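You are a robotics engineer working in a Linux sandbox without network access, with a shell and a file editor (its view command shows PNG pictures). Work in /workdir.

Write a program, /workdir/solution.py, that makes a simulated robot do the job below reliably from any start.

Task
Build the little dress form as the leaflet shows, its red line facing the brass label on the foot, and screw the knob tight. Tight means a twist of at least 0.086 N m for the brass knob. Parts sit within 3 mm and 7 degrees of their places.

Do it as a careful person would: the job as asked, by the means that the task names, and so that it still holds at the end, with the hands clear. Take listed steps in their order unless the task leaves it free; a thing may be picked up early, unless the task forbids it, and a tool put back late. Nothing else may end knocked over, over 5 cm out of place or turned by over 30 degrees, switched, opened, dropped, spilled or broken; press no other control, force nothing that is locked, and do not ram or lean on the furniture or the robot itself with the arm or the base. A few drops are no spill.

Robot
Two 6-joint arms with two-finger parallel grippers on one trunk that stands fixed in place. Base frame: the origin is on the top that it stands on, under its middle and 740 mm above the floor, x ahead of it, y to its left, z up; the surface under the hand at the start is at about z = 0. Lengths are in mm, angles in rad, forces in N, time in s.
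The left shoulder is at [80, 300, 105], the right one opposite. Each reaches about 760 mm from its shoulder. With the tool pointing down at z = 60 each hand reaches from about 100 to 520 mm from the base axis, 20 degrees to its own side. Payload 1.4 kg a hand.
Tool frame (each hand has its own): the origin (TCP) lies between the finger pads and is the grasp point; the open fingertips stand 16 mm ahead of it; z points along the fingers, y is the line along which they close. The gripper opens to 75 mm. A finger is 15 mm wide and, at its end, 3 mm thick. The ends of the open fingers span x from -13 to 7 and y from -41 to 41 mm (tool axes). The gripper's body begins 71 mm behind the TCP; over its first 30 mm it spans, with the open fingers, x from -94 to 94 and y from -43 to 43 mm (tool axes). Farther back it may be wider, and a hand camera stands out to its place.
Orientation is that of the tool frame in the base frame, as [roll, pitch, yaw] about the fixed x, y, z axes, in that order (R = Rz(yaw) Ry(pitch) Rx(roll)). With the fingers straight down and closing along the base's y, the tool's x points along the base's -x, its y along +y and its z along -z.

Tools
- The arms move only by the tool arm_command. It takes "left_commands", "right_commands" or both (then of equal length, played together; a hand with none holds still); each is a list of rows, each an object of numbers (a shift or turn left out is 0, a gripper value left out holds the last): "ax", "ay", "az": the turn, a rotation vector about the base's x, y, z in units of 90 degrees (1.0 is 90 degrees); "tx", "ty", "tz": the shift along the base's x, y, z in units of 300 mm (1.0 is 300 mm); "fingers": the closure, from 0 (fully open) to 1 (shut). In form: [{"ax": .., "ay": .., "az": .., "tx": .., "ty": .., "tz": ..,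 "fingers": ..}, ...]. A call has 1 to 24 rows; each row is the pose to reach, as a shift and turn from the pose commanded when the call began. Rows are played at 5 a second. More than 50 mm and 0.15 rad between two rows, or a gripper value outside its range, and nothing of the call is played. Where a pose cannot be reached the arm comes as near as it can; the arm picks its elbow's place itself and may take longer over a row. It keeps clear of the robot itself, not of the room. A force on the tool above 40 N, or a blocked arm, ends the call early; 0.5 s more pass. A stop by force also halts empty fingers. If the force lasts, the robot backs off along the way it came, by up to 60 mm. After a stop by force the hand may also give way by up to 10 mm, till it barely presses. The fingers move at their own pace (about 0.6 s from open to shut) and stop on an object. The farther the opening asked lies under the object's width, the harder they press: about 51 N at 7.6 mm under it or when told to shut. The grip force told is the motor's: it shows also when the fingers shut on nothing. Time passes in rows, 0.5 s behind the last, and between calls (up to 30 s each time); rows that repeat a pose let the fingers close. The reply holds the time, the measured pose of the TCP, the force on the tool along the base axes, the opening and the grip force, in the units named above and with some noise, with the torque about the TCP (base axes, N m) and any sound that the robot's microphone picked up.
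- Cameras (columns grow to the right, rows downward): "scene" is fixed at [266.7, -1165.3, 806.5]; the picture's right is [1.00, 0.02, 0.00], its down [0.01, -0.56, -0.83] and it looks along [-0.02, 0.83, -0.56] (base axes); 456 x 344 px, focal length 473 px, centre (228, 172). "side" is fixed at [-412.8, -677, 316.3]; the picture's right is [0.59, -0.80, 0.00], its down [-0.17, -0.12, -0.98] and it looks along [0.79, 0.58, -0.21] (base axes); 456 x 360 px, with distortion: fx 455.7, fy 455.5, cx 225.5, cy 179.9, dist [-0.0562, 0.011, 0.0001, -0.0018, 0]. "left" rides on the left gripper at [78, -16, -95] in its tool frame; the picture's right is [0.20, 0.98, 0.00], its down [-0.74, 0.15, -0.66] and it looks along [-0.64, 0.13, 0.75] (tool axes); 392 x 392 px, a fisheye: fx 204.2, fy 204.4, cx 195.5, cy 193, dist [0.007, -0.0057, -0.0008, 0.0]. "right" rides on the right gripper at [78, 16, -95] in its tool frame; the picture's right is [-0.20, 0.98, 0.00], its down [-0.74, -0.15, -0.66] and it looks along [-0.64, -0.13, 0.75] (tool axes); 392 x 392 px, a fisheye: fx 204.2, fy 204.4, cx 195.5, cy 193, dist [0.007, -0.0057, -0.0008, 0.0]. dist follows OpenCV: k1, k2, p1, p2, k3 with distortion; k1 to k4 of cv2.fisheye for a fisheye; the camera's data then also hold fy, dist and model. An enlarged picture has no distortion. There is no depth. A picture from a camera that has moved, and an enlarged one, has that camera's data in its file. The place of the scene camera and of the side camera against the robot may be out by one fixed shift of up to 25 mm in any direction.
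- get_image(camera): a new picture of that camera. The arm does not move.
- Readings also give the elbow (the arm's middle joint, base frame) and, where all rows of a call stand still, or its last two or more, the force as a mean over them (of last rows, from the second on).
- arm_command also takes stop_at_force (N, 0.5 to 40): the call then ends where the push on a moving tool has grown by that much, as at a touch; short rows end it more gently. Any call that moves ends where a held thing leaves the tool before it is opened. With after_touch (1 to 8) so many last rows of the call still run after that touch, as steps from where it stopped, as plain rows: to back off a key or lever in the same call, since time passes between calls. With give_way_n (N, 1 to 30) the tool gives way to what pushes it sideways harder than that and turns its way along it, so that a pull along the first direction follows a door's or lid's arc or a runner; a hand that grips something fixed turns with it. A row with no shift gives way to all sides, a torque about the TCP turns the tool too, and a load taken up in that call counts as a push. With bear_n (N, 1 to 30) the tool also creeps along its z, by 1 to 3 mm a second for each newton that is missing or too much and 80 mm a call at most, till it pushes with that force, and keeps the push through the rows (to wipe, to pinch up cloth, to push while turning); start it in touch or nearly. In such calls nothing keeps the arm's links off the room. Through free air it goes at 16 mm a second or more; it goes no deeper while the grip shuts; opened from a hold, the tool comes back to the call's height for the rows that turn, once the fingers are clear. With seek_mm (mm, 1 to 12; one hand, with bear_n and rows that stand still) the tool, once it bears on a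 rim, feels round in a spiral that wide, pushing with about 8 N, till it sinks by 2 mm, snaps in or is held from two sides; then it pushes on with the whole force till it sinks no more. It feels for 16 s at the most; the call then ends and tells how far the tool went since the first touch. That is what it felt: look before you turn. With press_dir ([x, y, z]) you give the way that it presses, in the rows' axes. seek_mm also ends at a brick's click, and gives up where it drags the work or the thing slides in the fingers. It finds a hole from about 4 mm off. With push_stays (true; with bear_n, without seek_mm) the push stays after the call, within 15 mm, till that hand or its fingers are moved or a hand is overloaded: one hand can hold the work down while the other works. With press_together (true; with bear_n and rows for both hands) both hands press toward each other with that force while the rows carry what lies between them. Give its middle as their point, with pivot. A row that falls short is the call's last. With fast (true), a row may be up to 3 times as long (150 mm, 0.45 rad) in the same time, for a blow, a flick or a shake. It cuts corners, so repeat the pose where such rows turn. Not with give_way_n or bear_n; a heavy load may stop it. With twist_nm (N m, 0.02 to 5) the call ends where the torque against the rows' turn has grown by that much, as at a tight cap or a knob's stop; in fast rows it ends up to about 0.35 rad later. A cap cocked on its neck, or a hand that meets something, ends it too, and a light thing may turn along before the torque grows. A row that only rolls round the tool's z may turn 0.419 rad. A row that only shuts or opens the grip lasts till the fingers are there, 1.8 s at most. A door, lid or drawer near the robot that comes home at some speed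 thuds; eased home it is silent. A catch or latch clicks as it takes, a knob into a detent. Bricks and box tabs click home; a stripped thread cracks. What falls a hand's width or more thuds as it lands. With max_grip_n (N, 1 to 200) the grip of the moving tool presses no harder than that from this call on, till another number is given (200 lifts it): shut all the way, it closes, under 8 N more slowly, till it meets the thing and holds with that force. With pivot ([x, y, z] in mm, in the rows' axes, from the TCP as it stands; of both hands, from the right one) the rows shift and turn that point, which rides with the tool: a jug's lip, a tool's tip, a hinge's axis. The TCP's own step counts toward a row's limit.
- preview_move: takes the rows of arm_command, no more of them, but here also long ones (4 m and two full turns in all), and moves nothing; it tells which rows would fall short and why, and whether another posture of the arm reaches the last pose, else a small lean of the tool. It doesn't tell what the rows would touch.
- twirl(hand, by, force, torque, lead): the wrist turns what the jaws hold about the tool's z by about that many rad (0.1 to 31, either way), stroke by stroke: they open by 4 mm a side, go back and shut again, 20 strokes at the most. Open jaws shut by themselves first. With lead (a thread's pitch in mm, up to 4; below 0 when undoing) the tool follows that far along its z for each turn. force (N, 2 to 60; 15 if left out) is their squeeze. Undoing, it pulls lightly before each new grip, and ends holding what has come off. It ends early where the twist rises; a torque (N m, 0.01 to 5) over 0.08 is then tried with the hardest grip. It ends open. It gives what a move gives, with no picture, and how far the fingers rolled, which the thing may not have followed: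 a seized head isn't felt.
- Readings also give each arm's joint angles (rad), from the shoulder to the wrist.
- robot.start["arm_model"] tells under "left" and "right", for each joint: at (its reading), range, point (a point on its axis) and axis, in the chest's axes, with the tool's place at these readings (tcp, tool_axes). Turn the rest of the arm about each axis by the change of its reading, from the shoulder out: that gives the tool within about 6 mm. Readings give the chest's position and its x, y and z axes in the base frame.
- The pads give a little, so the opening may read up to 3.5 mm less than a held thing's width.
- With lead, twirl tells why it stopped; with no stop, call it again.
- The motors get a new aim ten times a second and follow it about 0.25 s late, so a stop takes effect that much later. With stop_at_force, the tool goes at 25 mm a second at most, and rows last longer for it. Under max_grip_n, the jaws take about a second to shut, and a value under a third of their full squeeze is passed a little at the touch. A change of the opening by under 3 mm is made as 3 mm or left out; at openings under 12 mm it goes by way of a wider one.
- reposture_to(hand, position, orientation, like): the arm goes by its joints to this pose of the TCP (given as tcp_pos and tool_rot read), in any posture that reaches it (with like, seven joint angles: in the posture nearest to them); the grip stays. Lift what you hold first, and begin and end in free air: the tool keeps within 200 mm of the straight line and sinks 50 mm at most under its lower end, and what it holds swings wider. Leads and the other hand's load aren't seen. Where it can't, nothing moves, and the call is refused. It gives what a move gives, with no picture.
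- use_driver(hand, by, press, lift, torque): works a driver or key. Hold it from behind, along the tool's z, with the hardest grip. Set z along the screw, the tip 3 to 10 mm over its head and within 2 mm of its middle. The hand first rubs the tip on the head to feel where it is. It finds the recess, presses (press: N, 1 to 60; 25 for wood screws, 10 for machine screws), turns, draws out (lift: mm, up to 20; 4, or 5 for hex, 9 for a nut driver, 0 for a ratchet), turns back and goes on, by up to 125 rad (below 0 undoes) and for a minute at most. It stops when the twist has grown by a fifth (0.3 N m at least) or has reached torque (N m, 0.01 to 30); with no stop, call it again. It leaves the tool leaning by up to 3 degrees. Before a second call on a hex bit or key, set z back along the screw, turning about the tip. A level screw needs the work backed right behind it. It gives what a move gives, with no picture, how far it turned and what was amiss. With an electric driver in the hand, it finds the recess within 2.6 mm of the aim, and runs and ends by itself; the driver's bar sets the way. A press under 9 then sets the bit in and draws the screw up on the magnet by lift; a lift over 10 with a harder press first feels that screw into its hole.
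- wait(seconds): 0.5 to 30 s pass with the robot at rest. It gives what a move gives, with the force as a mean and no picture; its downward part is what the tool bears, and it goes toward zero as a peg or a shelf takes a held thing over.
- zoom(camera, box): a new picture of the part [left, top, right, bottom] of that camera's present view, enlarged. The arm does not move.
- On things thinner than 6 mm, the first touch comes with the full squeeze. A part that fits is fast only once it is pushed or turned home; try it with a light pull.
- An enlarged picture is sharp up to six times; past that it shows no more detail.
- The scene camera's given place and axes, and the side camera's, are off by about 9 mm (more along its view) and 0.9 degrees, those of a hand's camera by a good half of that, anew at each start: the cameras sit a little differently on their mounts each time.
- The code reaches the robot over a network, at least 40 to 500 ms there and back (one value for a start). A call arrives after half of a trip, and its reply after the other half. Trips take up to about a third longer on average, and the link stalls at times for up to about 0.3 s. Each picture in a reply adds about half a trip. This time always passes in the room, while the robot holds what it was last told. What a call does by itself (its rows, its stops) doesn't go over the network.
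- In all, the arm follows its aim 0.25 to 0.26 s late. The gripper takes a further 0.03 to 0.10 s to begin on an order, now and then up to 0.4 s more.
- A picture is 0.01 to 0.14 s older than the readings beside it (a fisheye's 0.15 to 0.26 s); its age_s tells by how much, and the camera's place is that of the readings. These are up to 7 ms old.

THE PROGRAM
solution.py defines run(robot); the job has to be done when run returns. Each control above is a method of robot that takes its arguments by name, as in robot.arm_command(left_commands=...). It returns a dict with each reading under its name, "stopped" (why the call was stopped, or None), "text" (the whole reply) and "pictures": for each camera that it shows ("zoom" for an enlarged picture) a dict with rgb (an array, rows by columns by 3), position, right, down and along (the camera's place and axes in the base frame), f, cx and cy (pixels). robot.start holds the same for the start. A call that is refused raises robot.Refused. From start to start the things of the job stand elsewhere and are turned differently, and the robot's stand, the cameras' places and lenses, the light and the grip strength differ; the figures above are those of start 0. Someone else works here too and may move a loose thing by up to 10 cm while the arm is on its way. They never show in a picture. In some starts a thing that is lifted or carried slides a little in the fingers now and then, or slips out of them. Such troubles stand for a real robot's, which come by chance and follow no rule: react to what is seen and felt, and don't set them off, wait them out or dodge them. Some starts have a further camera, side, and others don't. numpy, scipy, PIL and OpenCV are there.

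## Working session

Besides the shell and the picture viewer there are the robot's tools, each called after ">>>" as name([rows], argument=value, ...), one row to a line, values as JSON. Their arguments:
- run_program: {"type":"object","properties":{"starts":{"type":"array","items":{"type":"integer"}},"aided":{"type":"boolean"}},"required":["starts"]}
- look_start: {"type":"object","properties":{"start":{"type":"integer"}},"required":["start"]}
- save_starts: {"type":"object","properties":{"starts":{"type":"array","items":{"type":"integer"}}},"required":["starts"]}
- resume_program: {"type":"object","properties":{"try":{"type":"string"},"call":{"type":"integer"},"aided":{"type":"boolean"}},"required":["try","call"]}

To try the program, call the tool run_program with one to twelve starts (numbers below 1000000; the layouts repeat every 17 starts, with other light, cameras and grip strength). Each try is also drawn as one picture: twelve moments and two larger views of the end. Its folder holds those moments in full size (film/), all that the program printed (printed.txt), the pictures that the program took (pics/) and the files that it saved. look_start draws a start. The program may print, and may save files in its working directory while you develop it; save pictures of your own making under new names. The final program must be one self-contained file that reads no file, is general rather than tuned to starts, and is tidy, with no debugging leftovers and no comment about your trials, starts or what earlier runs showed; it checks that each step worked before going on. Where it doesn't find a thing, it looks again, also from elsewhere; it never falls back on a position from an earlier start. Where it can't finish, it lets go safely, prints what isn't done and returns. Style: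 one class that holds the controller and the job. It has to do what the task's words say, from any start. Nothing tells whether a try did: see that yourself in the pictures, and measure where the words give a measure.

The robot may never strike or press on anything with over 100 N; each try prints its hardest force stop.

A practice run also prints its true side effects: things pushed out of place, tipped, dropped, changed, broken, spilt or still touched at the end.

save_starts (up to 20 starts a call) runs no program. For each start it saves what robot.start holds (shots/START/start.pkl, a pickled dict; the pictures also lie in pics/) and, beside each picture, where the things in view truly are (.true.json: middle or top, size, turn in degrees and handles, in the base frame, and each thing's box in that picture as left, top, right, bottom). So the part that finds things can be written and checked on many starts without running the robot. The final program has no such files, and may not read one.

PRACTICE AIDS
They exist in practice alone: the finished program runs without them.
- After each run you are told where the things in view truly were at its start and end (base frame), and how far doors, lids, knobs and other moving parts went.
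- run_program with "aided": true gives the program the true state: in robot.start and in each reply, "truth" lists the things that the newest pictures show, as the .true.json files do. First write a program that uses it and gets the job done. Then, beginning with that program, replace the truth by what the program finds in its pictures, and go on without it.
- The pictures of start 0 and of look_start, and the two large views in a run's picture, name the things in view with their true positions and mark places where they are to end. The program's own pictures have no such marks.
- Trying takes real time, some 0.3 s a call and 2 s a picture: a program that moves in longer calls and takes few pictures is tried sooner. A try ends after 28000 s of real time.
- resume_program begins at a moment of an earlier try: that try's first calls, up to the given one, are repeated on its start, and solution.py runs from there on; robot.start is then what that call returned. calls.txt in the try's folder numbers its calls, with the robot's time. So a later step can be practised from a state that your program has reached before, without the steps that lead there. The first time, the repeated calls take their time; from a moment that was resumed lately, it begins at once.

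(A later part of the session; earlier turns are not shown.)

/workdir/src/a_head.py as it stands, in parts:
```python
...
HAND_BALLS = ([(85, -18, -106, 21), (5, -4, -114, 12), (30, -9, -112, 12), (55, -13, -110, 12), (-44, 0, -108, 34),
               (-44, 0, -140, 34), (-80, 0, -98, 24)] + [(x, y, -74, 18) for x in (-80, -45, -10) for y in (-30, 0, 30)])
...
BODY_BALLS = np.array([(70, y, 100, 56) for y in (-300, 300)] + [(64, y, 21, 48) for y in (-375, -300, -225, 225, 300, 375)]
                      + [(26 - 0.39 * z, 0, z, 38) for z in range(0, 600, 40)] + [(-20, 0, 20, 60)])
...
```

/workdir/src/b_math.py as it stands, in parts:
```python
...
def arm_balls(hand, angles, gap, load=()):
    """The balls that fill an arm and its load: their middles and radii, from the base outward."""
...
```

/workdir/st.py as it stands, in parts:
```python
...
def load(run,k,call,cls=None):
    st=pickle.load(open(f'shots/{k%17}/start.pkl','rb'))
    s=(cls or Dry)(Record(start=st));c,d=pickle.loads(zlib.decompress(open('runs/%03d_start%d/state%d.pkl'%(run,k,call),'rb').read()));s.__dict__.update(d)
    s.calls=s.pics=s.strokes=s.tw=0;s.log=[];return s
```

```bash
cd /workdir; sed -n 36,122p src/d_core.py; cat src/f_find.py
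```

```text
        self.cov = np.zeros((54 + 6 * len(ORDER),) * 2)
        self.arms = {}
        for i, hand in enumerate(SIDES):
            angles = self.read_angles(hand) - JOINT_PLAY
            self.arms[hand] = Record(errors=ARM_MEAN.copy(), slot=slice(27 * i, 27 * i + 27), angles=angles,
                                     goal=angles, aim=angles, heading=np.ones(6), table=None,
                                     lag=np.outer([-1, 1], JOINT_LAG + JOINT_PLAY))
            self.cov[self.arms[hand].slot, self.arms[hand].slot] = np.diag(ARM_SPREAD ** 2)
            # The readings are zeroed in the home posture: there the fingertips are where they are read.
            tool, jacobian = self.tool(hand)
            miss = (tool_at(hand, angles) - tool)[:3, 3] @ tool[:3, :3]
            self.update(jacobian[:3], np.eye(3), miss)

    # ------------------------------------------------------------ the belief

    def tool(self, hand, camera=False):
        """Where a tool (or its camera) truly is, and how that depends on the filter's state."""
        arm = self.arms[hand]
        nudges = ARM_SPREAD * 1e-3
        errors = arm.errors + np.vstack([0 * nudges, np.diag(nudges)])
        frames = true_tool(hand, arm.angles, errors)
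        if camera:
            frames = frames @ true_mount(hand, errors)
        jacobian = np.zeros((6, len(self.cov)))
        jacobian[:, arm.slot] = step_of(inverse(frames[0]) @ frames[1:]).T / nudges
        return frames[0], jacobian

    def part(self, name):
        """Where a part is in the base frame, and how that depends on the filter's state."""
        own = np.eye(len(self.cov))[self.slots[name]]
        if name not in self.holder:
            return self.poses[name], own
        tool, jacobian = self.tool(self.holder[name])
        return tool @ self.poses[name], own + adjoint(inverse(self.poses[name])) @ jacobian

    def update(self, jacobian, information, pull):
        """A Kalman step for a measurement in information form."""
        cross = self.cov @ jacobian.T
        gain = cross @ inverse(np.eye(len(pull)) + information @ jacobian @ cross)
        change = gain @ pull
        self.cov -= gain @ information @ cross.T
        self.cov = (self.cov + self.cov.T) / 2
        for arm in self.arms.values():
            arm.errors += change[arm.slot]
        for name in self.poses:
            self.poses[name] = self.poses[name] @ pose(change[self.slots[name]])

    def believe(self, name, frame, spread, jacobian=None):
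        """Sets a part's pose anew; with a jacobian it shares the errors of what it was derived from."""
        slot = self.slots[name]
        jacobian = np.zeros((6, len(self.cov))) if jacobian is None else jacobian
        rows = jacobian @ self.cov
        self.cov[slot], self.cov[:, slot] = rows, rows.T
        self.cov[slot, slot] = rows @ jacobian.T + np.diag(np.square(spread))
        self.poses[name] = frame

    def doubt(self, name, spread):
        """Allows for a shift of a part, which takes along those that are built on it."""
        root = np.zeros((len(self.cov), 6))
        for moved in self.built[self.built.index(name):] if name in self.built else [name]:
            root[self.slots[moved]] = adjoint(inverse(self.poses[moved]) @ self.poses[name]) * spread
        self.cov += root @ root.T

    def angles_to(self, hand, tool):
        """The readings at which the tool truly has these poses."""
        errors = self.arms[hand].errors
        angles = angles_for(hand, inverse(stand_of(hand, errors)) @ tool @ inverse(pose(errors[WOBBLE])))
        return angles - bent_by(errors, angles - bent_by(errors, angles))

    # ------------------------------------------------------------ moving

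    def read_angles(self, hand):
        tool = at(*self.reading[hand + '_tcp_pos'])
        tool[:3, :3] = Rotation.from_euler('xyz', self.reading[hand + '_tool_rot']).as_matrix()
        joints = np.array(self.reading[hand + '_joint angles'])[[0, 1, 3, 4, 5, 6]]
        return joints + np.nan_to_num(angles_for(hand, tool) - joints).clip(-0.005, 0.005) / 2

    def gap(self, hand):
        return self.reading[hand + '_finger_gap']

    def take_reading(self, reply):
        self.reading = reply
        for hand, arm in self.arms.items():
            angles = self.read_angles(hand) - JOINT_PLAY * arm.heading
            moved = np.abs(angles - arm.angles).max()
            arm.angles = angles
            if moved > 0:

    # ------------------------------------------------------------ finding the parts

    def loose(self):
        """The parts that stand on the table by themselves."""
        return [name for name in ORDER if name not in self.built[1:] and name not in self.holder]

    def missing(self):
        return [name for name in self.loose() if name not in self.poses]

    def past_robot(self, hand, points):
        """Which points in the base frame no link of the robot hides from a hand's camera."""
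        eye, other = self.tool(hand, True)[0][:3, 3], self.other(hand)
        own = [part[:11] for part in self.balls(hand, self.arms[hand].angles)]
        middles, radii = (np.concatenate(group) for group in zip(
            own, self.balls(other, self.arms[other].angles, loaded=False), (BODY_BALLS[:, :3], BODY_BALLS[:, 3])))
        ray = points - eye
        along = (unit(ray) @ (middles - eye).T).clip(0, np.linalg.norm(ray, axis=1)[:, None])
        square = ((middles - eye) ** 2).sum(1) - 2 * along * (unit(ray) @ (middles - eye).T) + along ** 2
        return (square > radii ** 2).all(1)

    def open_table(self, hand, picture):
        """A mask of the pixels that look down at the table past the robot and the known parts."""
        camera = self.tool(hand, True)[0]
        pixels = np.stack(np.meshgrid(*[np.arange(0.5, size, 2) for size in picture.size]), -1)
        sight = rays(picture, pixels.reshape(-1, 2))
        drop = -sight @ camera[2, :3]
        free = (drop > 0.3) & shows(picture, pixels, 1).ravel()
        points = sight[free] * (camera[2, 3] / drop[free])[:, None]
        free[free] = self.unblocked(points, self.blockers(hand)) & self.past_robot(hand, carry(camera, points))
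        mask = cv2.resize(free.reshape(pixels.shape[:2]).astype(np.float32), picture.size.tolist())
        return cv2.erode(mask, np.ones((3, 3)))

    def candidates(self, hand, picture):
        """Spots where a missing part's paint shows amid the table's: (score, name, x, y), the best first."""
        camera, mask, found = self.tool(hand, True)[0], self.open_table(hand, picture), []
        near = np.hypot(np.linalg.norm(CELLS - camera[:2, 3], axis=-1), camera[2, 3]) < 500
        table = likeness(picture.colour, PAINT['table'], 5)
        for name in self.missing():
            paint, height, inner, outer = MARKS[name]
            paints = [paint, 'cream'] if name in self.upset and name in SECTIONS else [paint]
            painted = np.max([likeness(picture.colour, PAINT[paint]) for paint in paints], 0)
            layers = np.dstack([painted * (1 - table) * mask, table * mask, mask])
            own, bare, seen = from_above(picture, camera, layers, height)
            own, bare, seen = ring_mean(own, 0, inner), ring_mean(bare, outer, outer + 12), ring_mean(seen, outer, outer + 12)
            bare /= seen + 0.01
            score = own * np.minimum(bare, 0.8) * (near & (own > 0.45) & (seen > 0.4))
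            peaks = (score > 0) & (score == cv2.dilate(score, np.ones((15, 15))))
            peaks &= bare > (0.6 if len(self.missing()) > 2 else 0.4)
            found += sorted(((score[i, j], name, *CELLS[i, j]) for i, j in np.argwhere(peaks)), reverse=True)[:3]
        return sorted(found, reverse=True)

    def fit_anew(self, name, spot, hand, picture):
        """The best fit of a part that rests on the table near a spot; after a fall it may lie or lean anyhow."""
        blockers, upset = self.blockers(hand), name in self.upset

        def trial(seed, leaning):
            slack = leaning * np.array([3, 3, 3, 0.15, 0.15, 0.15])
            self.believe(name, seed, on_table(seed, 6, 0.2) + slack)
            frame, jacobian = self.in_view(name, hand)
            del self.poses[name]
            return Record(name=name, seed=seed, slack=slack, frame=frame, cov=jacobian @ self.cov @ jacobian.T)

        def judged(t, change):
            t.fit = self.match(name, t.frame, t.cov, picture, blockers, change)
            t.quality = t.fit.quality - 0.04 * t.slack.any() if t.fit and t.fit.share > 0.7 else 0
            if name == 'foot' and t.quality and not self.label_shown(t.frame @ pose(t.fit.change), picture, blockers):
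                t.quality *= 0.8
            return t

        results = []
        for tip in [0] + TIPS[name] * (upset or name == 'knob'):
            trials = [trial(at(*spot) @ rest, upset) for rest in resting_poses(name, self.shapes[name], tip)]
            found = [(t, *self.search(name, t.frame, t.cov, picture, blockers, 400)) for t in trials]
            for t, change, _ in sorted(found, key=lambda f: -f[2])[:4]:
                results += [judged(trial(t.seed, leaning), change) for leaning in {False, upset}]
        return max(results, key=lambda t: t.quality)

    def colours_on(self, solid, faces, across, frame, picture, blockers, squareness):
        """The colours along strips through those of a solid's faces that the camera sees squarely enough."""
        points = carry(frame, solid.centres[faces, None] + np.outer(across, [1, 0, 0]))
        middles = points[:, len(across) // 2]
        facing = -(solid.normals[faces] @ frame[:3, :3].T * unit(middles)).sum(1)
        seen = (facing > squareness) & shows(picture, project(picture, middles))
        for i in (0, len(across) // 2, -1):
            seen &= self.unblocked(points[:, i], blockers)
        return sample(picture.colour, project(picture, points))[seen]

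    def label_shown(self, frame, picture, blockers):
        """Whether the brass label lies where this pose of the foot has it."""
        colours = self.colours_on(self.shapes['foot'][2], [-1], np.arange(-20, 21, 5), frame, picture, blockers, 0.2)
        return likeness(colours, PAINT['label']).sum() > 5.4

    def front_shown(self, name, hand, picture):
        """1 if the red line is on the side where a section's pose has it, -1 if it is not, and 0 if that is unclear."""
        solid, frame, blockers = self.shapes[name][0], self.in_view(name, hand)[0], self.blockers(hand, name)
        line = np.flatnonzero((solid.paints == PAINT['red']) & (np.roll(solid.paints, 1) == PAINT['cream']))
        votes = []
        for side, faces in ((1, line), (-1, line - 20)):
            strips = self.colours_on(solid, faces, np.arange(-7, 8), frame, picture, blockers, 0.55)
            cream = (likeness(strips, PAINT['cream'], 16) > 0.5).sum(1)
            contrast = np.sort(strips[..., 2])[:, 10] - strips[:, 3:12, 2].min(1)
            votes += [side] * ((contrast > 0.3) & (cream > 5)).sum() + [-side] * ((contrast < 0.2) & (cream > 12)).sum()
        return np.sign(sum(votes)) * (len(votes) > 1 and len(set(votes)) == 1)

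    def examine(self, name):
        """Looks squarely at one of a section's long sides, to tell its front from its back by the red line."""
        frame = self.poses[name]
        points = (frame @ at(x=[-25, 25], z=10))[:, :3, 3]
        hands = sorted(SIDES, key=lambda hand: -SIDES[hand] * frame[1, 3])

        def squarely(toward):
            free = np.min([self.room_at(name, points.mean(0) + way * toward) for way in (45, 70, 100, 140)], 0) > 8
            return 2 * np.abs(toward @ frame[:3, 1]).clip(max=0.9) + free + toward @ whim

        for attempt, hand in enumerate(hands * 5):
            whim = 0.06 * attempt * self.random.normal(size=3)
            self.park(self.other(hand))
            if not self.take_view(hand, points, (15, 85), (150, 330), squarely):
                continue
            self.doubt(name, on_table(frame, 1, 0.03))
            picture = self.picture(hand, self.corners(name))
            seen = self.measure(name, hand, picture)
            if seen is False:
                return self.lose(name)
            front = seen and self.front_shown(name, hand, picture)
            if front == -1:
                flip = at(y=2 * self.shapes[name][0].middle[1], yaw=np.pi)
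                self.believe(name, self.poses[name] @ flip, on_table(frame, 1.5, 0.03), adjoint(flip) @ self.part(name)[1])
                self.measure(name, hand, picture)
            if front:
                return self.unread.discard(name)
        raise Unfinished(f'the red line of the {name} cannot be made out')

    def discover(self, hand, picture):
        """Looks closely at whatever may be a missing part, and takes it in if its shape is clear."""
        spots = self.candidates(hand, picture)
        while spots:
            spot = np.array(spots[0][2:])
            here = [s for s in spots if np.hypot(*(s[2:] - spot)) < 32]
            spots = [s for s in spots if s not in here]
            here = [s for s in here if s[1] not in self.poses]
            if not here:
                continue
            box = np.meshgrid(*np.outer([1, 1], [-1, 1]) * (max(MARKS[s[1]][3] for s in here) + 5), [0, 45])
            close = self.picture(hand, np.stack(box, -1).reshape(-1, 3) + [*spot, 0])
            best = max((self.fit_anew(s[1], s[2:], hand, close) for s in here), key=lambda trial: trial.quality)
            if best.quality > 0.7:
                self.hints[best.name] = np.r_[spot, 0]
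            if best.quality > 0.8:
                self.believe(best.name, best.seed, on_table(best.seed, 100, 1) + best.slack)
                self.absorb(best.fit, self.in_view(best.name, hand)[1])
                self.unread |= {best.name} & set(KEYED[1:])
                for name in self.built[1:] if best.name == 'foot' else ():
                    self.expect_seated(name)

    def review(self, hand, picture):
        """Checks the loose parts in a wide picture and seeks the missing ones; true if none had moved."""
        eye, gone = self.tool(hand, True)[0][:3, 3], []
        distances = {name: np.linalg.norm(self.poses[name][:3, 3] - eye) for name in self.loose() if name in self.poses}
        for name in sorted(distances, key=lambda n: distances[n] / MARKS[n][3]):
            if (distances[name] < 500 and self.past_robot(hand, self.corners(name)).all()
                    and self.measure(name, hand, picture) is False):
                gone.append(name)
        gone = [name for name in gone if self.look_at(hand, [name], self.corners(name, 12))[0] is False]
        gone = [name for name in gone if name != 'foot' or len(self.built) < 4]
        for name in gone:
            self.lose(name)
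        if self.missing():
            self.discover(hand, picture)
        return not gone

    def survey(self):
        """Looks over the whole table, which also calibrates the arms and shows where the cards stand."""
        views = []
        for hand, arm in self.arms.items():
            self.regain(hand)
            data = self.robot.get_image(camera=hand)['pictures'][hand]
            arm.table = np.median(log_colour(data['rgb'])[20:150, 60:330].reshape(-1, 3), 0)
            arm.lens = as_picture(data, arm.table)
            self.glide(hand, at(x=-40, z=55) @ self.tool(hand)[0] @ at(pitch=-0.2))
        for hand, side in SIDES.items():
            for x, y, yaw, tilt in SURVEY:
                if self.travel(hand, angles_for(hand, at(x, y * side, 180) @ pointing(yaw * side * DEG, tilt * DEG))):
                    picture = self.picture(hand)
                    self.review(hand, picture)
                    views.append((hand, self.arms[hand].angles, picture, self.open_table(hand, picture)))
            self.park(hand)
        self.map_table(views)

    def map_table(self, views):
        """Finds the cards and the side wall: they hide the table's top in all the wide pictures."""
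        layers = 0
        for hand, angles, picture, mask in views:
            camera = true_tool(hand, angles, self.arms[hand].errors) @ true_mount(hand, self.arms[hand].errors)
            layers += from_above(picture, camera, np.dstack([likeness(picture.colour, PAINT['table']) * mask, mask]), 0)
        hidden, xs, ys = layers[0] < 0.42 * layers[1], CELLS[:, 0, 0], CELLS[0, :, 1]
        beside = hidden[(xs > 60) & (xs < 420)].mean(0) > 0.7
        self.wall = ys[beside & (ys > 450)].min(initial=ys[-1])
        deep = cv2.erode(np.uint8(hidden), np.ones((150 // CELL, 1)), anchor=(0, 0)) > 0
        fronts = np.where(deep & ~beside & (xs[:, None] > 380), xs[:, None], 999).min(0)
        self.cards = []
        for first, last in runs_of(fronts < 680):
            if last - first > 60 // CELL:
                fronts[first:last] = median_filter(fronts[first:last], 200 // CELL)  # a part may stand before a card
                pieces = np.array_split(np.arange(first, last), (last - first) * CELL // 100 + 1)
                self.cards += [(fronts[piece].min() - 5, ys[piece[0]] - 3, ys[piece[-1]] + 3) for piece in pieces]

    def find_missing(self):
        """Seeks each missing part near where it was last seen, then all over the table, from ever other sides."""
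        for attempt in range(60):
            if not self.missing():
                return
            name = self.missing()[0]
            if attempt > 11 and len(self.built) > 1:
                self.upset.add(name)
            fell_on_stack = name == ORDER[len(self.built)] and attempt % 6 == 1
            hint = self.hints.get(name)
            if hint is None or attempt % 12 > 5:
                hint = self.random.uniform([100, -520, 0], [560, 520, 0])
            if fell_on_stack:
                points, limits = (self.seat(name)[0] @ at(z=[-20, 50]))[:, :3, 3], [(5, 40), (160, 320)]
            else:
                points, limits = hint[None] * [1, 1, 0], [(42, 66), (240, 360)]
            side = unit(self.random.normal(size=3) * [1, 1, 0])
            for hand in sorted(SIDES, key=lambda h: -SIDES[h] * points[0, 1] + self.random.normal() * 100):
                self.park(self.other(hand))
                if self.take_view(hand, points, *limits, lambda toward: toward @ side):
                    if fell_on_stack:
                        self.seek_on_stack(name, [hand])
                    self.review(hand, self.picture(hand))
                    break
        require(not self.missing(), 'not found: ' + ', '.join(self.missing()))
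```

```bash
cd /workdir; cat src/g_handle.py
```

```text
    # ------------------------------------------------------------ handling parts

    def hold(self, name, hand):
        """Notes that a part now rides with a tool."""
        (tool, of_tool), (part, of_part) = self.tool(hand), self.part(name)
        frame = inverse(tool) @ part
        self.believe(name, frame, IN_JAWS, of_part - adjoint(inverse(frame)) @ of_tool)
        self.holder[name], self.rested[name] = hand, part
        self.upset.add(name)

    def let_go(self, name):
        frame, jacobian = self.part(name)
        self.believe(name, frame, np.zeros(6), jacobian)
        hand = self.holder.pop(name)
        self.set_jaws(hand, opening(self.gap(hand)))

    def lose(self, name):
        """Forgets where a part is, but for a hint where to look first."""
        self.hints[name] = self.part(name)[0][:3, 3]
        if name in self.holder:
            self.set_jaws(self.holder.pop(name), OPEN_GAP)
        for lost in self.built if name == 'foot' else [name]:
            del self.poses[lost]

    def lift(self, hand, height):
        return any(self.glide(hand, at(z=share * height) @ self.tool(hand)[0], 5, learn=0) for share in (1, 0.6, 0.3))

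    def back_off(self, hand):
        tool = self.tool(hand)[0]
        return any(self.glide(hand, at(z=lift) @ tool @ at(z=-35), learn=0) for lift in (30, 12, 0))

    def reach_for(self, hand, tool):
        return any(self.travel(hand, self.angles_to(hand, at(z=lift) @ tool @ at(z=-35))) for lift in (30, 12, 0))

    def still_held(self, name):
        """Measures how a part sits in the jaws now; it is given up as lost if they are empty."""
        hand = self.holder[name]
        if self.gap(hand) < 2 or self.reading[hand + '_finger_force'] < 0.5:
            self.lose(name)
            return False
        for scale in (0.6, 5):
            self.doubt(name, scale * IN_JAWS)
            if self.look_at(hand, [name], self.corners(name, 3 * scale + 6))[0]:
                break
        return True

    def bring(self, name, frame):
        """Carries a held part to a pose in free air, going on if it has only slid in the jaws."""
        hand = self.holder[name]
        for _ in range(3):
            around = {n: f[:2, 3] for n, f in self.poses.items() if n != name}
            arrived = self.approach(hand, frame @ inverse(self.poses[name]))
            if not self.still_held(name) or any(n not in self.poses or np.hypot(*(self.poses[n][:2, 3] - xy)) > 15
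                                                for n, xy in around.items()):
                return False
            if arrived:
                return True
        return False

    def confirm(self, hand, name):
        """Measures a loose part closely; it is given up as lost if it is not near where it was."""
        for shift in (0.5, 5):
            self.doubt(name, on_table(self.poses[name], shift, shift / 50))
            if self.look_at(hand, [name], self.corners(name, 5 + shift))[0]:
                return True
        self.lose(name)
        return False

    def close_on(self, hand, name, width):
        """Grips a part; if it is not felt between the jaws, they open again."""
        if name == 'ring':
            felt = self.close_on_felt(hand)
        else:
            self.set_jaws(hand, 0, 30)
            felt = -9 < self.gap(hand) - width < 3
        if felt:
            self.hold(name, hand)
        else:
            self.set_jaws(hand, opening(width))
            self.doubt(name, IN_JAWS if name in self.holder else on_table(self.poses[name], 3, 0.1))
        return felt

    def close_on_felt(self, hand):
        """Seeks the opening at which the ring is held, but not squashed so that its bore would bind."""
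        gap = FELT_GAP
        for _ in range(12):
            self.set_jaws(hand, gap, 30)
            excess = self.reading[hand + '_finger_force'] - 1.55
            if abs(excess) < 0.6:
                return True
            gap += np.clip(excess / 4, -0.4, 0.4)
            self.set_jaws(hand, FELT_GAP + 10)
        return False

    def pick(self, name, plan):
        hand = plan.hand

        def grip(height):
            return withdrawn(self.poses[name] @ plan.grip, height, on_edge(name, self.poses[name]))

        self.park(self.other(hand))
        self.set_jaws(hand, opening(plan.width))
        if not (self.approach(hand, grip(HOVER)) and self.confirm(hand, name)):
            return False
        if not (self.glide(hand, grip(HOVER - 10)) and self.glide(hand, grip(7), rest=2) and self.confirm(hand, name)
                and self.glide(hand, grip(0), 4) and self.close_on(hand, name, plan.width)):
            self.back_off(hand)
            return False
        self.glide(hand, at(z=HOVER) @ self.tool(hand)[0])
        return self.still_held(name)

    def set_down(self, name, place):
        hand = self.holder[name]
        if not (self.bring(name, at(z=HOVER) @ place) and self.glide(hand, at(z=8) @ place @ inverse(self.poses[name]), 10)):
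            return False
        for _ in range(4):
            if self.press(hand, DOWN, 4, 2) < 8:
                break
        self.let_go(name)
        self.believe(name, place, on_table(place, 2, 0.04))
        self.back_off(hand)
        self.regain(hand)
        return True

    def put_aside(self, name):
        """Sets a held part down where it came from, or in a free place; failing that, the other hand takes it."""
        hand, home = self.holder[name], self.rested[name]
        self.park(self.other(hand))
        places = [home[None]] if home[2, 3] < 20 and self.room_at(name, home[:3, 3]) > 30 else []
        places = np.concatenate(places + [self.free_places(name, lying) for lying in {False, name == 'knob'}])
        places = (places[:, None] @ at(yaw=np.arange(0, 360 if name in ROUND else 1, 15) * DEG)).reshape(-1, 4, 4)
        scores = self.rate(hand, places @ inverse(self.poses[name]), [0, HOVER], opening(self.gap(hand)), near=[])
        if scores.any():
            self.set_down(name, places[np.argmax(np.minimum(scores, 0.4))])
        else:
            self.hand_over(name)

    def hand_over(self, name):
        """Passes a held part to the other hand, which is the way to turn up one that has fallen on its head."""
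        giver, plan = self.holder[name], self.meeting(name)
        taker = self.other(giver)
        require(plan, f'the hands cannot turn the {name} over')

        def grip(back):
            return self.part(name)[0] @ plan.grip @ at(z=-back)

        def in_sight():
            return self.still_held(name) and self.look_at(taker, [name], self.corners(name, 10))[0]

        self.park(taker)
        self.set_jaws(taker, opening(plan.width))
        if not (self.travel(giver, plan.offer) and self.still_held(name)
                and self.travel(taker, self.angles_to(taker, grip(70)))):
            return
        taken = (all(in_sight() and self.glide(taker, grip(back), pace, rest=2) for back, pace in ((32, 12), (12, 6), (0, 4)))
                 and self.close_on(taker, name, plan.width))
        free = giver if taken else taker
        if taken:
            self.set_jaws(giver, opening(self.gap(giver)))
        self.glide(free, self.tool(free)[0] @ at(z=-35), 8, learn=0)
        self.park(free)
        if name in self.holder:
            self.still_held(name)

    # ------------------------------------------------------------ building

    def watch_from_aside(self, hand, target, postures=(), whim=(0, 0, 0)):
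        """Brings the other hand's camera to see a point at right angles to this hand's; returns the hands that see it."""
        across = unit(np.cross(self.tool(hand, True)[0][:3, 3] - target, [0, 0, 1]))

        def prefer(toward):
            return 1.5 * np.abs(toward @ across) + toward[:, 2].clip(max=0.1) + toward @ whim

        points = target + np.array([[0, 0, -25], [0, 0, 20]])
        found = self.take_view(self.other(hand), points, (-25, 60), (125, 420), prefer, postures)
        return [hand, self.other(hand)] if found else [hand]

    def watch(self, name, hands):
        """Measures a held part against the one whose peg takes it; true if a camera saw both."""
        peg = PEG[name]
        tip = self.poses[peg] @ at(z=PEG_TIP[peg])
        around = carry(tip, np.array([[0, 0, -50.0]])) if peg in ('foot', 'shoulder') else self.corners(peg)
        pictures = {hand: self.picture(hand, np.vstack([self.corners(name), around])) for hand in hands}
        seen = []
        for fine in (False, True):
            self.doubt(name, 0.05 * IN_JAWS)
            shape = 'stud' if fine and peg == 'shoulder' else peg
            self.doubt(peg, ON_STACK * {'foot': 0.01, 'stud': 0.2}.get(shape, 0.05))
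            seen += [[self.measure(name, hand, picture, fine=fine), self.measure(peg, hand, picture, fine=fine, shape=shape)]
                     for hand, picture in pictures.items()]
        return any(map(all, seen))

    def watch_anew(self, name, hands):
        """Looks again with less trust; if that fails too, the topmost section is no longer taken to be in place."""
        self.doubt(PEG[name], ON_STACK)
        seen = self.still_held(name) and self.watch(name, hands)
        if not seen and name in self.holder and PEG[name] == self.built[-1] != 'foot':
            self.lose(self.built.pop())
        return seen

    def align(self, name, turn, hands):
        """Steers a held part until it hangs just over its peg; every approach scatters, so it may take many."""
        def goal(height):
            seat, tip = self.seat(name)
            return seat @ at(z=tip + height, yaw=turn)

        def misplaced(height):
            miss = step_of(inverse(goal(height)) @ self.part(name)[0])
            off = np.hypot(*miss[:2]) + 4 * np.hypot(*miss[3:5]) + (name not in ROUND) * 8 * abs(miss[5])
            return max(off, abs(miss[2]) / 4)

        for attempt in range(40):
            allowed = 0.5 + 0.015 * attempt
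            pressed = attempt and misplaced(7.5) < allowed + 0.2
            if pressed:
                self.press(hands[0], unit((goal(1) - self.part(name)[0])[:3, 3]), 2, 2)
            if attempt % 8 == 0 or misplaced(2.5) < allowed:
                if not (self.watch(name, hands) or self.watch_anew(name, hands)):
                    return False
                if attempt and misplaced(2.5) < allowed + 0.1:
                    return True
            if pressed:
                self.lift(hands[0], 9)
                self.regain(hands[0])
            if not self.settle(hands[0], goal(7.5) @ inverse(self.poses[name]), max(0.3, 1 / (attempt + 1))):
                return False
        return False

    def lower(self, name, turn, hands):
        """Slides an aligned part down its peg, twisting it a little if it catches; false if it does not go on."""
        hand, tip = hands[0], self.seat(name)[1]

        def height():
            return self.misplacement(name)[2]

        def aside():
            return np.hypot(*self.misplacement(name)[:2])

        def onward(rows, force):
            way = self.seat(name)[0] @ at(z=height() - 25) - self.part(name)[0]
            return self.press(hand, unit(way[:3, 3]), rows, force)

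        onward(3, 2)
        for twist in [0] if name in ROUND else [0, 2.5, -2.5, 4, -4]:
            if height() > tip - ENTERED and aside() < 2.5:
                goal = self.seat(name)[0] @ at(z=tip - 4.5, yaw=turn + twist * DEG)
                self.glide(hand, goal @ inverse(self.poses[name]), 3, learn=0)
                if tip - ENTERED < height() < tip - 2.3:
                    onward(2, 2)
        if height() > tip - ENTERED or aside() > 3.5:
            self.doubt(name, IN_JAWS)
            self.doubt(PEG[name], ON_STACK * (PEG[name] != 'foot'))
            seen = self.watch(name, hands)
            threaded = name == 'knob' and height() < tip - 2.5 and aside() < 2  # lifting it would lift the shoulder
            if not (threaded or seen and height() < tip - 3 and aside() < 1.5):
                return False
        while height() > 1 and aside() < 4.5 and onward(int(np.clip(height() / 3.2 + 1, 2, 6)), 3) > 1:
            pass
        return aside() < 4.5 or height() < tip - 7

    def misplacement(self, name):
        """A part's shift and turn against its place on the stack."""
        return step_of(inverse(self.seat(name)[0]) @ self.part(name)[0])

    def expect_seated(self, name, spread=(0.5, 0.5, 2.5, 0.03, 0.03, 0.03), height=0.0):
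        seat, (peg, of_peg) = self.seat(name)[0] @ at(z=height), self.part(PEG[name])
        self.believe(name, seat, spread, adjoint(inverse(seat) @ peg) @ of_peg)

    def seek_on_stack(self, name, hands):
        """Measures a part that may lie on the stack; it counts as missing if it is not seen there."""
        self.expect_seated(name)
        for spread in (0, 1):
            self.doubt(name, spread * np.array([3, 3, 12, 0.12, 0.12, 0.1]))
            pictures = {hand: self.picture(hand, self.corners(name, 12 + 20 * spread)) for hand in hands}
            for hand, picture in pictures.items():
                self.measure(PEG[name], hand, picture)
            seen = [self.measure(name, hand, picture, 0.65 + 0.1 * spread) for hand, picture in pictures.items()]
            if any(seen) and self.misplacement(name)[2] > -3:
                return
        del self.poses[name]

    def seated(self, name):
        """Whether a part lies properly on the one below it; the knob at first rests on the end of its thread."""
        miss = self.misplacement(name)
        return np.hypot(*miss[:2]) < 2 and -1.5 < miss[2] < (7.5 if name == 'knob' else 1.5) and np.hypot(*miss[3:5]) < 0.05

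    def put_on(self, name):
        """Carries a held part to the stack and sets it on its peg."""
        hand = self.holder[name]
        seat, tip = self.seat(name)
        turns = self.spins(name, seat)
        tools = seat @ at(yaw=turns) @ inverse(self.poses[name])
        scores = self.rate(hand, tools, [0, tip + ARRIVAL[-1]], opening(self.gap(hand)), near=self.built[-2:] + [PEG[name]])
        turn = turns[scores.argmax()]
        stops = seat @ at(z=tip + ARRIVAL, yaw=turn)
        room = self.joint_room(hand, self.angles_to(hand, stops @ inverse(self.poses[name])))
        if not self.bring(name, stops[np.argmax(room.clip(max=0.05))]):
            return
        whim = np.zeros(3)
        for twist in np.radians([0, 0, 5, -5, 0, 5, -5]):
            if twist == 0:
                hands = self.watch_from_aside(hand, (seat @ at(z=tip))[:3, 3], whim=whim)
                whim = np.r_[0.5 * self.random.normal(size=2), name in KEYED]  # turns show better from above
            if not self.align(name, turn + twist, hands):
                break
            if self.lower(name, turn + twist, hands):
                self.hints[name] = seat[:3, 3]
                self.let_go(name)
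                self.back_off(hand)
                self.regain(hand)
                return self.seek_on_stack(name, hands)
            self.lift(hand, 12)
            self.regain(hand)
            self.doubt(name, IN_JAWS * [0.5, 0.5, 0.5, 0.5, 0.5, 2])
            self.doubt(PEG[name], ON_STACK * (PEG[name] != 'foot'))
        self.lift(hand, 25)
```

```bash
cd /workdir; cat src/h_job.py src/z_run.py; cat dev/y4.py; cat runs/060_start67/printed.txt | head -50
```

```text
    # ------------------------------------------------------------ screwing the knob

    def longest_stroke(self):
        """The hand, and its tool's poses against the upright knob, for the longest clockwise swing round it."""
        strokes = []
        for hand in SIDES:
            for tilt in (80, 70, 90):
                tools = at(z=KNOB_GRIP) @ pointing(np.arange(180, -180, -5) * DEG, tilt * DEG) @ at(z=-9)
                able = self.rate(hand, self.at_knob(tools), [-5, 5], KNOB_GAP, near=ORDER[-4:-1], moved='knob') > 0.5
                strokes += [(hand, tools[first:last]) for first, last in runs_of(able)]
        hand, tools = max(strokes, key=lambda stroke: len(stroke[1]), default=(None, ()))
        require(len(tools) > 11, 'neither hand can turn the knob')
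        spare = max(2, (len(tools) - 19) // 2)
        return hand, tools[spare:-spare]

    def at_knob(self, tools):
        return at(*self.poses['knob'][:3, 3]) @ tools

    def swing(self, hand, tools, pace=30, **options):
        """Moves a tool through poses that are given against the knob."""
        return self.follow(hand, list(self.angles_to(hand, self.at_knob(tools))), pace, **options)

    def knob_gap(self, hand):
        """Measures the top of the stack; returns the gap under the knob, which is infinite if it is not seen."""
        for spread in (0.5, 2, 5):
            self.doubt('shoulder', [spread, spread, spread / 10, 0.004, 0.004, 0.03])
            for name in ORDER[-3:]:
                self.doubt(name, [0.2, 0.2, spread / (1 if name == 'knob' else 10), 0.002, 0.002, 0])
            if all(self.look_at(hand, ORDER[-3:])[1:]):
                return self.misplacement('knob')[2] - self.misplacement('disc')[2]
        return np.inf

    def go_to_knob(self, hand, tool):
        self.set_jaws(hand, KNOB_GAP)
        return (self.reach_for(hand, self.at_knob(tool)) and self.knob_gap(hand) < 10
                and self.glide(hand, self.at_knob(tool)))

    def grip_knob(self, hand, tool, force):
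        """Centres the jaws on the knob and closes them; they open again if they meet anything else."""
        for allowed in np.linspace(1, 1.4, 10):
            if self.knob_gap(hand) > 10:
                break
            miss = (inverse(self.at_knob(tool)) @ self.tool(hand)[0])[:3, 3]
            if np.abs(miss / [2.5, 1.2, 2.2]).max() < allowed:
                self.set_jaws(hand, 0, force)
                if abs(self.gap(hand) - GRIP['knob'][2]) < 2.5:
                    return True
                self.set_jaws(hand, KNOB_GAP)
            self.swing(hand, tool[None], 4)
        return False

    def screw(self, hand, tools):
        """Turns the knob stroke by stroke; true once it is down on the disc and resists the twist."""
        torques, resisted, middle = [0.05] * 5, 0, len(tools) // 2
        for _ in range(900 // len(tools)):
            if not (self.swing(hand, tools[middle::-1], 45) and self.grip_knob(hand, tools[0], 30)):
                return False
            for reached in range(2, len(tools), 2):
                turned = self.swing(hand, at(z=-reached / 72) @ tools[reached - 1:reached + 1], learn=0.3)
                torques.append(self.reading[hand + '_wrist_torque'][2])
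                tight = turned and min(torques[-2:]) > np.median(torques) + TWIST
                if tight or not turned:
                    reached = max(0, reached - 3)  # takes the strain off the arm and the stack
                    self.swing(hand, tools[reached:reached + 3][::-1], learn=0)
                    break
            self.set_jaws(hand, KNOB_GAP)
            resisted += tight * (3 if self.knob_gap(hand) < 1.2 else 1)
            self.swing(hand, tools[np.linspace(reached, middle, 5).astype(int)], 45)
            if resisted >= 3:
                return True
        return False

    def inspect(self):
        """Measures the whole stack from two sides; returns each keyed part's shift and turn against the foot."""
        foot, sights = self.poses['foot'], []
        points = (foot @ at(z=[10, 120, 230]))[:, :3, 3]
        heights = {name: self.misplacement(name)[2] * (name == 'knob') for name in ORDER[3:]}

        def shows_turns(toward):
            x, y = unit(toward[:, :2] @ foot[:2, :2]).T
            return (np.abs(x * y) * 2 + (y < -0.4) - np.abs(toward[:, 2] - 0.35) + toward @ whim
                    - sum(3 * (toward @ sight) ** 2 for sight in sights))

        for attempt, hand in enumerate(list(SIDES) * 4):
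            whim = 0.3 * (attempt // 2) * self.random.normal(size=3)
            if len(sights) < 2 and self.take_view(hand, points, (5, 50), (220, 420), shows_turns):
                if not sights:
                    self.doubt('foot', on_table(foot, 1, 0.04))
                    for name, height in heights.items():
                        self.expect_seated(name, ON_POST if name == 'plate' else ON_TENON, height)
                seen = self.look_at(hand, ['foot'])
                for names in (KEYED[:3], KEYED[3:5], KEYED[5:]):
                    seen += self.look_at(hand, names, fine=True)
                if seen[0] and seen.count(True) >= len(KEYED):
                    sights.append(unit(self.tool(hand, True)[0][:3, 3] - points[1]))
            self.park(hand)
        require(sights, 'the stack cannot be seen for its check')
        plate, frames = self.misplacement('plate'), inverse(self.poses['plate']) @ [self.poses[n] for n in KEYED]
        return plate[:2] + frames[:, :2, 3], plate[5] + yaw_of(frames)

    def rock(self, hand, tool, shift, turn):
        """Screwing shifts and twists the stack by the play of its tenons; rocking it less and less takes that out."""
        if not self.grip_knob(hand, tool, 10):
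            return
        centred = at(*self.poses['foot'][:2, :2] @ -shift)
        stops = np.array([turn, 13 * DEG, -9 * DEG, 4.5 * DEG, 0]) - turn
        for first, last in zip(stops, stops[1:]):
            self.swing(hand, centred @ at(yaw=np.linspace(first, last, 8)[1:]) @ tool, learn=0)
        self.set_jaws(hand, KNOB_GAP)
        self.swing(hand, centred @ at(yaw=np.linspace(stops[-1], 0, 5)) @ tool)

    def finish(self):
        """Screws the knob tight and brings the sections in line, with a check of the stack before and after each."""
        tight = False
        for allowed in np.linspace(0.58, 0.95, 12):
            for hand in SIDES:
                self.park(hand)
            shifts, turns = self.inspect()
            if tight and max(np.hypot(*shifts.T).max() / OFF_PLACE, np.abs(turns).max() / OFF_LINE) < allowed:
                return
            hand, tools = self.longest_stroke()
            if self.go_to_knob(hand, tools[len(tools) // 2]):
                if tight:
                    self.rock(hand, tools[len(tools) // 2], shifts[-1], turns[-1])
                else:
                    tight = self.screw(hand, tools)
                self.back_off(hand)
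        raise Unfinished('the sections are not in line' if tight else 'the knob does not get tight')

    # ------------------------------------------------------------ the job

    def advance(self, name, make_room):
        """Does the next step toward having a part on the stack, whatever became of the step before."""
        self.find_missing()
        if self.holder:
            return self.put_aside(*self.holder)
        if self.seated(name):
            return self.built.append(name)
        if name in self.unread:
            return self.examine(name)
        crowding = [later for later in ORDER[len(self.built) + 1:] if make_room
                    and np.hypot(*(self.poses[later] - self.poses['foot'])[:2, 3]) < ELBOW_ROOM]
        plan = next(filter(None, map(self.plan, crowding + [name])), None)
        require(plan, f'neither hand can bring the {name} to the stack')
        if not self.pick(plan.name, plan):
            return
        if plan.way == 'stack':
            self.put_on(name)
        elif plan.way == 'table':
            self.set_down(plan.name, plan.place)
        else:
            self.hand_over(name)

    def build(self):
        if not self.poses:
            self.survey()
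        steps_left = dict.fromkeys(ORDER, 24)
        while len(self.built) < len(ORDER):
            name = ORDER[len(self.built)]
            require(steps_left[name], f'the {name} does not go on')
            steps_left[name] -= 1
            self.advance(name, steps_left[name] > 18)
        self.finish()

    def withdraw(self):
        """Sets down whatever is still held, and takes both hands out of the way."""
        for name in list(self.holder) * 4:
            if name in self.holder:
                self.put_aside(name)
        for hand in SIDES:
            if hand not in self.holder.values():
                self.set_jaws(hand, opening(self.gap(hand)))
                if self.clearance(hand, self.arms[hand].angles[None], self.gap(hand))[0] < 20:
                    self.back_off(hand)
                self.park(hand)


def run(robot):
    job = DressForm(robot)
    for step in (job.build, job.withdraw):
        try:
            step()
        except (Unfinished, robot.Refused) as trouble:
            left = [name for name in ORDER if name not in job.built]
            print(f'Not done: {trouble}.', f'Not on the stack: {", ".join(left)}.' if left else '')
def run(robot):
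    s=Traced(robot);aided_init(s);aided_cards(s)
    for h in SIDES: s.regain(h)
    rng=np.random.default_rng(1);out=[]
    h='right';s.glide(h,at(z=60)@s.tool(h)[0]);s.park('left')
    s.travel(h,angles_for(h,at(230,-300,150)@pointing(0,15*DEG)))
    T0=tool_at(h,s.arms[h].aim);n=20000
    T=at(rng.uniform(70,190,n),rng.uniform(-420,-180,n),rng.uniform(15,70,n))@pointing(rng.uniform(-2,2,n),rng.uniform(-.8,.6,n))
    q=angles_for(h,T);ok=np.flatnonzero(np.nan_to_num(np.minimum(q-JOINT_LOW,JOINT_HIGH-q).min(-1),nan=-1)>.03)
    m,r=arm_balls(h,q[ok],75)
    g=np.minimum(ball_gaps(m[:,11:],r[11:],BODY_BALLS[:,:3],BODY_BALLS[:,3]),ball_gaps(m[:,16:],r[16:],m[:,2:6],r[2:6]))
    for i,gi in list(zip(ok[(g>-40)&(g<14)],g[(g>-40)&(g<14)]))[:260]:
        fr=tool_at(h,np.linspace(s.arms[h].aim,q[i],9)[1:])
        st=np.c_[(fr-T0)[:,:3,3]/300,step_of(fr@inverse(T0))[:,3:]/(90*DEG)]
        t=robot.preview_move(right_commands=[dict(zip(('tx','ty','tz','ax','ay','az'),x.tolist())) for x in st])['text']
        out.append((q[i],gi,t))
    pickle.dump(out,open('out.pkl','wb'))
    for o in sorted(out,key=lambda o:o[1])[::52]: print('%.0f'%o[1],o[2][:420])
-40 right hand would fall short: row 4, 5, 6, 7, 8 (row 4: the arm would meet the robot's body; short by 15.0 mm and 0.017 rad; no clear posture reaches the last pose from here)
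-31 right hand would fall short: row 4, 5, 6, 7, 8 (row 4: the arm would meet the robot's body; short by 13.0 mm and 0.035 rad; no clear posture reaches the last pose from here)
-21 right hand would fall short: row 4, 5, 6, 7, 8 (row 4: the arm would meet the robot's body; short by 15.0 mm and 0.105 rad; no clear posture reaches the last pose from here)
-12 right hand would fall short: row 7, 8 (row 7: the arm would meet the robot's body; short by 9.0 mm and 0.105 rad; no clear posture reaches the last pose from here; it does with the tool turned by [-0.14, 0.192, -0.105] rad about the base axes)
-1 every row is in reach
```

```bash
cd /workdir; cat > t34.py <<'E'
import pickle,numpy as np
exec(open('src/a_head.py').read()+open('src/b_math.py').read())
out=pickle.load(open('runs/060_start67/out.pkl','rb'))
rows=[]
for q,g,t in out:
    m,r=arm_balls('right',q[None],75);m=m[0]
    D=np.linalg.norm(m[11:,None]-BODY_BALLS[None,:,:3],axis=-1)-r[11:,None]-BODY_BALLS[:,3]
    i,j=np.unravel_index(D.argmin(),D.shape)
    E=np.linalg.norm(m[16:,None]-m[None,2:6],axis=-1)-r[16:,None]-r[2:6]
    ok='every row' in t
    rows.append((g,ok,D.min(),i+11,j,E.min(),t))
rows.sort(key=lambda r:r[0])
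for lo in range(-40,14,4):
    s=[r for r in rows if lo<=r[0]<lo+4];print(lo,len(s),sum(r[1] for r in s))
for r in rows:
    if (r[1] and r[0]<-4) or (not r[1] and r[0]>-10): print('%.0f'%r[0],r[1],'%.0f'%r[2],r[3],r[4],'%.0f'%r[5],r[6][28:130] if not r[1] else '')
print(len(m),len(HAND_BALLS))
E
python t34.py
```

```text
-40 26 0
-36 24 0
-32 21 0
-28 15 0
-24 24 0
-20 21 0
-16 24 1
-12 15 1
-8 20 3
-4 22 9
0 18 11
4 12 11
8 13 13
12 5 5
-15 True -15 32 2 36 
-10 False 14 16 0 -10  row 7, 8 (row 7: the arm would meet the robot's body; short by 9.0 mm and 0.052 rad; no clear posture
-10 True -10 47 2 51 
-9 False -9 41 0 34  row 8 (row 8: the arm would meet the robot's body; short by 4.0 mm and 0.087 rad; no clear posture re
-9 False -9 47 4 19  row 8 (row 8: the arm would meet the robot's body; short by 6.0 mm and 0.035 rad; no clear posture re
-9 False -9 51 0 22  row 7, 8 (row 7: the arm would meet the robot's body; short by 4.0 mm and 0.087 rad; no clear posture
-9 False -9 45 2 9  row 8 (row 8: the arm would meet the robot's body; short by 18.0 mm and 0.175 rad; no clear posture r
-8 False -8 41 0 27  row 8 (row 8: the arm would meet the robot's body; short by 12.0 mm and 0.279 rad; no clear posture r
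-8 False -8 37 4 49  row 8 (row 8: the arm would meet the robot's body; short by 21.0 mm and 0.209 rad; no clear posture r
-8 False -8 45 4 39  row 8 (row 8: the arm would meet the robot's body; short by 12.0 mm and 0.052 rad; no clear posture r
-8 False -8 16 0 -7  row 5, 6, 7, 8 (row 5: the arm would meet the robot's body; short by 22.0 mm and 0.07 rad; no clear p
-8 False -8 41 0 23  row 8 (row 8: the arm would meet the robot's body; short by 12.0 mm and 0.017 rad; no clear posture r
-8 False -8 42 0 32  row 8 (row 8: the arm would meet the robot's body; short by 8.0 mm and 0.087 rad; no clear posture re
-7 False -7 16 0 13  row 6, 7, 8 (row 6: the arm would meet the robot's body; short by 25.0 mm and 0.105 rad; no clear pos
-7 False -2 32 4 -7  row 6, 7, 8 (row 6: the arm would meet the robot's body; short by 15.0 mm and 0.07 rad; no clear post
-7 False -7 54 0 43  row 8 (row 8: the arm would meet the robot's body; short by 13.0 mm and 0.122 rad; no clear posture r
-6 False 16 16 0 -6  row 8 (row 8: the arm would meet the robot's body; short by 24.0 mm and 0.105 rad; no clear posture r
-6 False -6 43 0 51  row 8 (row 8: the arm would meet the robot's body; short by 9.0 mm and 0.14 rad; no clear posture rea
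-6 False -6 16 0 -6  row 6, 7, 8 (row 6: the arm would meet the robot's body; short by 9.0 mm and 0.052 rad; no clear post
-6 False 6 16 0 -6  row 6, 7, 8 (row 6: the arm would meet the robot's body; short by 4.0 mm and 0.035 rad; no clear post
-6 False -6 41 0 42  row 8 (row 8: the arm would meet the robot's body; short by 18.0 mm and 0.192 rad; no clear posture r
-6 False -6 55 0 37  row 8 (row 8: the arm would meet the robot's body; short by 7.0 mm and 0.105 rad; no clear posture re
-5 False -5 54 0 38  row 8 (row 8: the arm would meet the robot's body; short by 13.0 mm and 0.035 rad; no clear posture r
-5 True -5 53 2 54 
-5 False -5 31 0 48  row 7, 8 (row 7: the arm would meet the robot's body; short by 4.0 mm and 0.0 rad; no clear posture r
-5 False -2 32 4 -5  row 8 (row 8: the arm would meet the robot's body; short by 16.0 mm and 0.105 rad; no clear posture r
-5 True -5 32 4 12 
-5 True -5 16 0 10 
-5 False -5 42 0 41  row 8 (row 8: the arm would meet the robot's body; short by 5.0 mm and 0.087 rad; no clear posture re
-4 False -4 41 0 52  row 8 (row 8: the arm would meet the robot's body; short by 17.0 mm and 0.244 rad; no clear posture r
-4 False -4 54 0 52  row 8 (row 8: the arm would meet the robot's body; short by 18.0 mm and 0.14 rad; no clear posture re
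-4 False -4 29 0 42  row 4, 5, 6, 7, 8 (row 4: the arm would meet the robot's body; short by 30.0 mm and 0.052 rad; no cle
-4 False -2 32 4 -4  row 8 (row 8: the arm would meet the robot's body; short by 18.0 mm and 0.105 rad; no clear posture r
-4 False 2 45 2 -4  row 8 (row 8: the arm would meet the robot's body; short by 19.0 mm and 0.105 rad; no clear posture r
-3 False -3 54 0 38  row 8 (row 8: the arm would meet the robot's body; short by 3.0 mm and 0.017 rad; no clear posture re
-3 False -3 41 0 42  row 8 (row 8: the arm would meet the robot's body; short by 13.0 mm and 0.052 rad; no clear posture r
-3 False -3 54 0 52  row 7, 8 (row 7: the arm would meet the robot's body; short by 4.0 mm and 0.087 rad; no clear posture
-3 False -3 32 3 -0  row 7, 8 (row 7: the arm would meet the robot's body; short by 11.0 mm and 0.07 rad; no clear posture
-3 False -3 42 0 47  row 8 (row 8: the arm would meet the robot's body; short by 4.0 mm and 0.087 rad; no clear posture re
-2 False -2 54 0 43  row 8 (row 8: the arm would meet the robot's body; short by 11.0 mm and 0.087 rad; no clear posture r
-2 False -2 54 0 48  row 8 (row 8: the arm would meet the robot's body; short by 15.0 mm and 0.192 rad; no clear posture r
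-2 False -2 41 0 27  row 8 (row 8: the arm would meet the robot's body; short by 6.0 mm and 0.087 rad; no clear posture re
-2 False -2 54 0 51  row 7, 8 (row 7: the arm would meet the robot's body; short by 14.0 mm and 0.07 rad; no clear posture
-1 False -1 45 2 13  row 8 (row 8: the arm would meet the robot's body; short by 25.0 mm and 0.227 rad; no clear posture r
0 False 0 41 0 45  row 8 (row 8: the arm would meet the robot's body; short by 15.0 mm and 0.192 rad; no clear posture r
0 False 0 43 0 55  row 8 (row 8: the arm would meet the robot's body; short by 6.0 mm and 0.07 rad; no clear posture rea
0 False 0 45 4 56  row 8 (row 8: the arm would meet the robot's body; short by 5.0 mm and 0.035 rad; no clear posture re
1 False 1 51 4 54  row 8 (row 8: the arm would meet the robot's body; short by 5.0 mm and 0.035 rad; no clear posture re
1 False 1 41 0 7  row 5, 6, 7, 8 (row 5: the arm would meet the robot's body; short by 9.0 mm and 0.017 rad; no clear p
1 False 1 16 0 1  row 6, 7, 8 (row 6: the arm would meet the robot's body; short by 6.0 mm and 0.035 rad; no clear post
4 False 4 16 0 25  row 5, 6, 7, 8 (row 5: the arm would meet the robot's body; short by 15.0 mm and 0.017 rad; another p
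7 False 7 54 0 64  row 8 (row 8: the arm would meet the robot's body; short by 11.0 mm and 0.052 rad; no clear posture r
58 16
```

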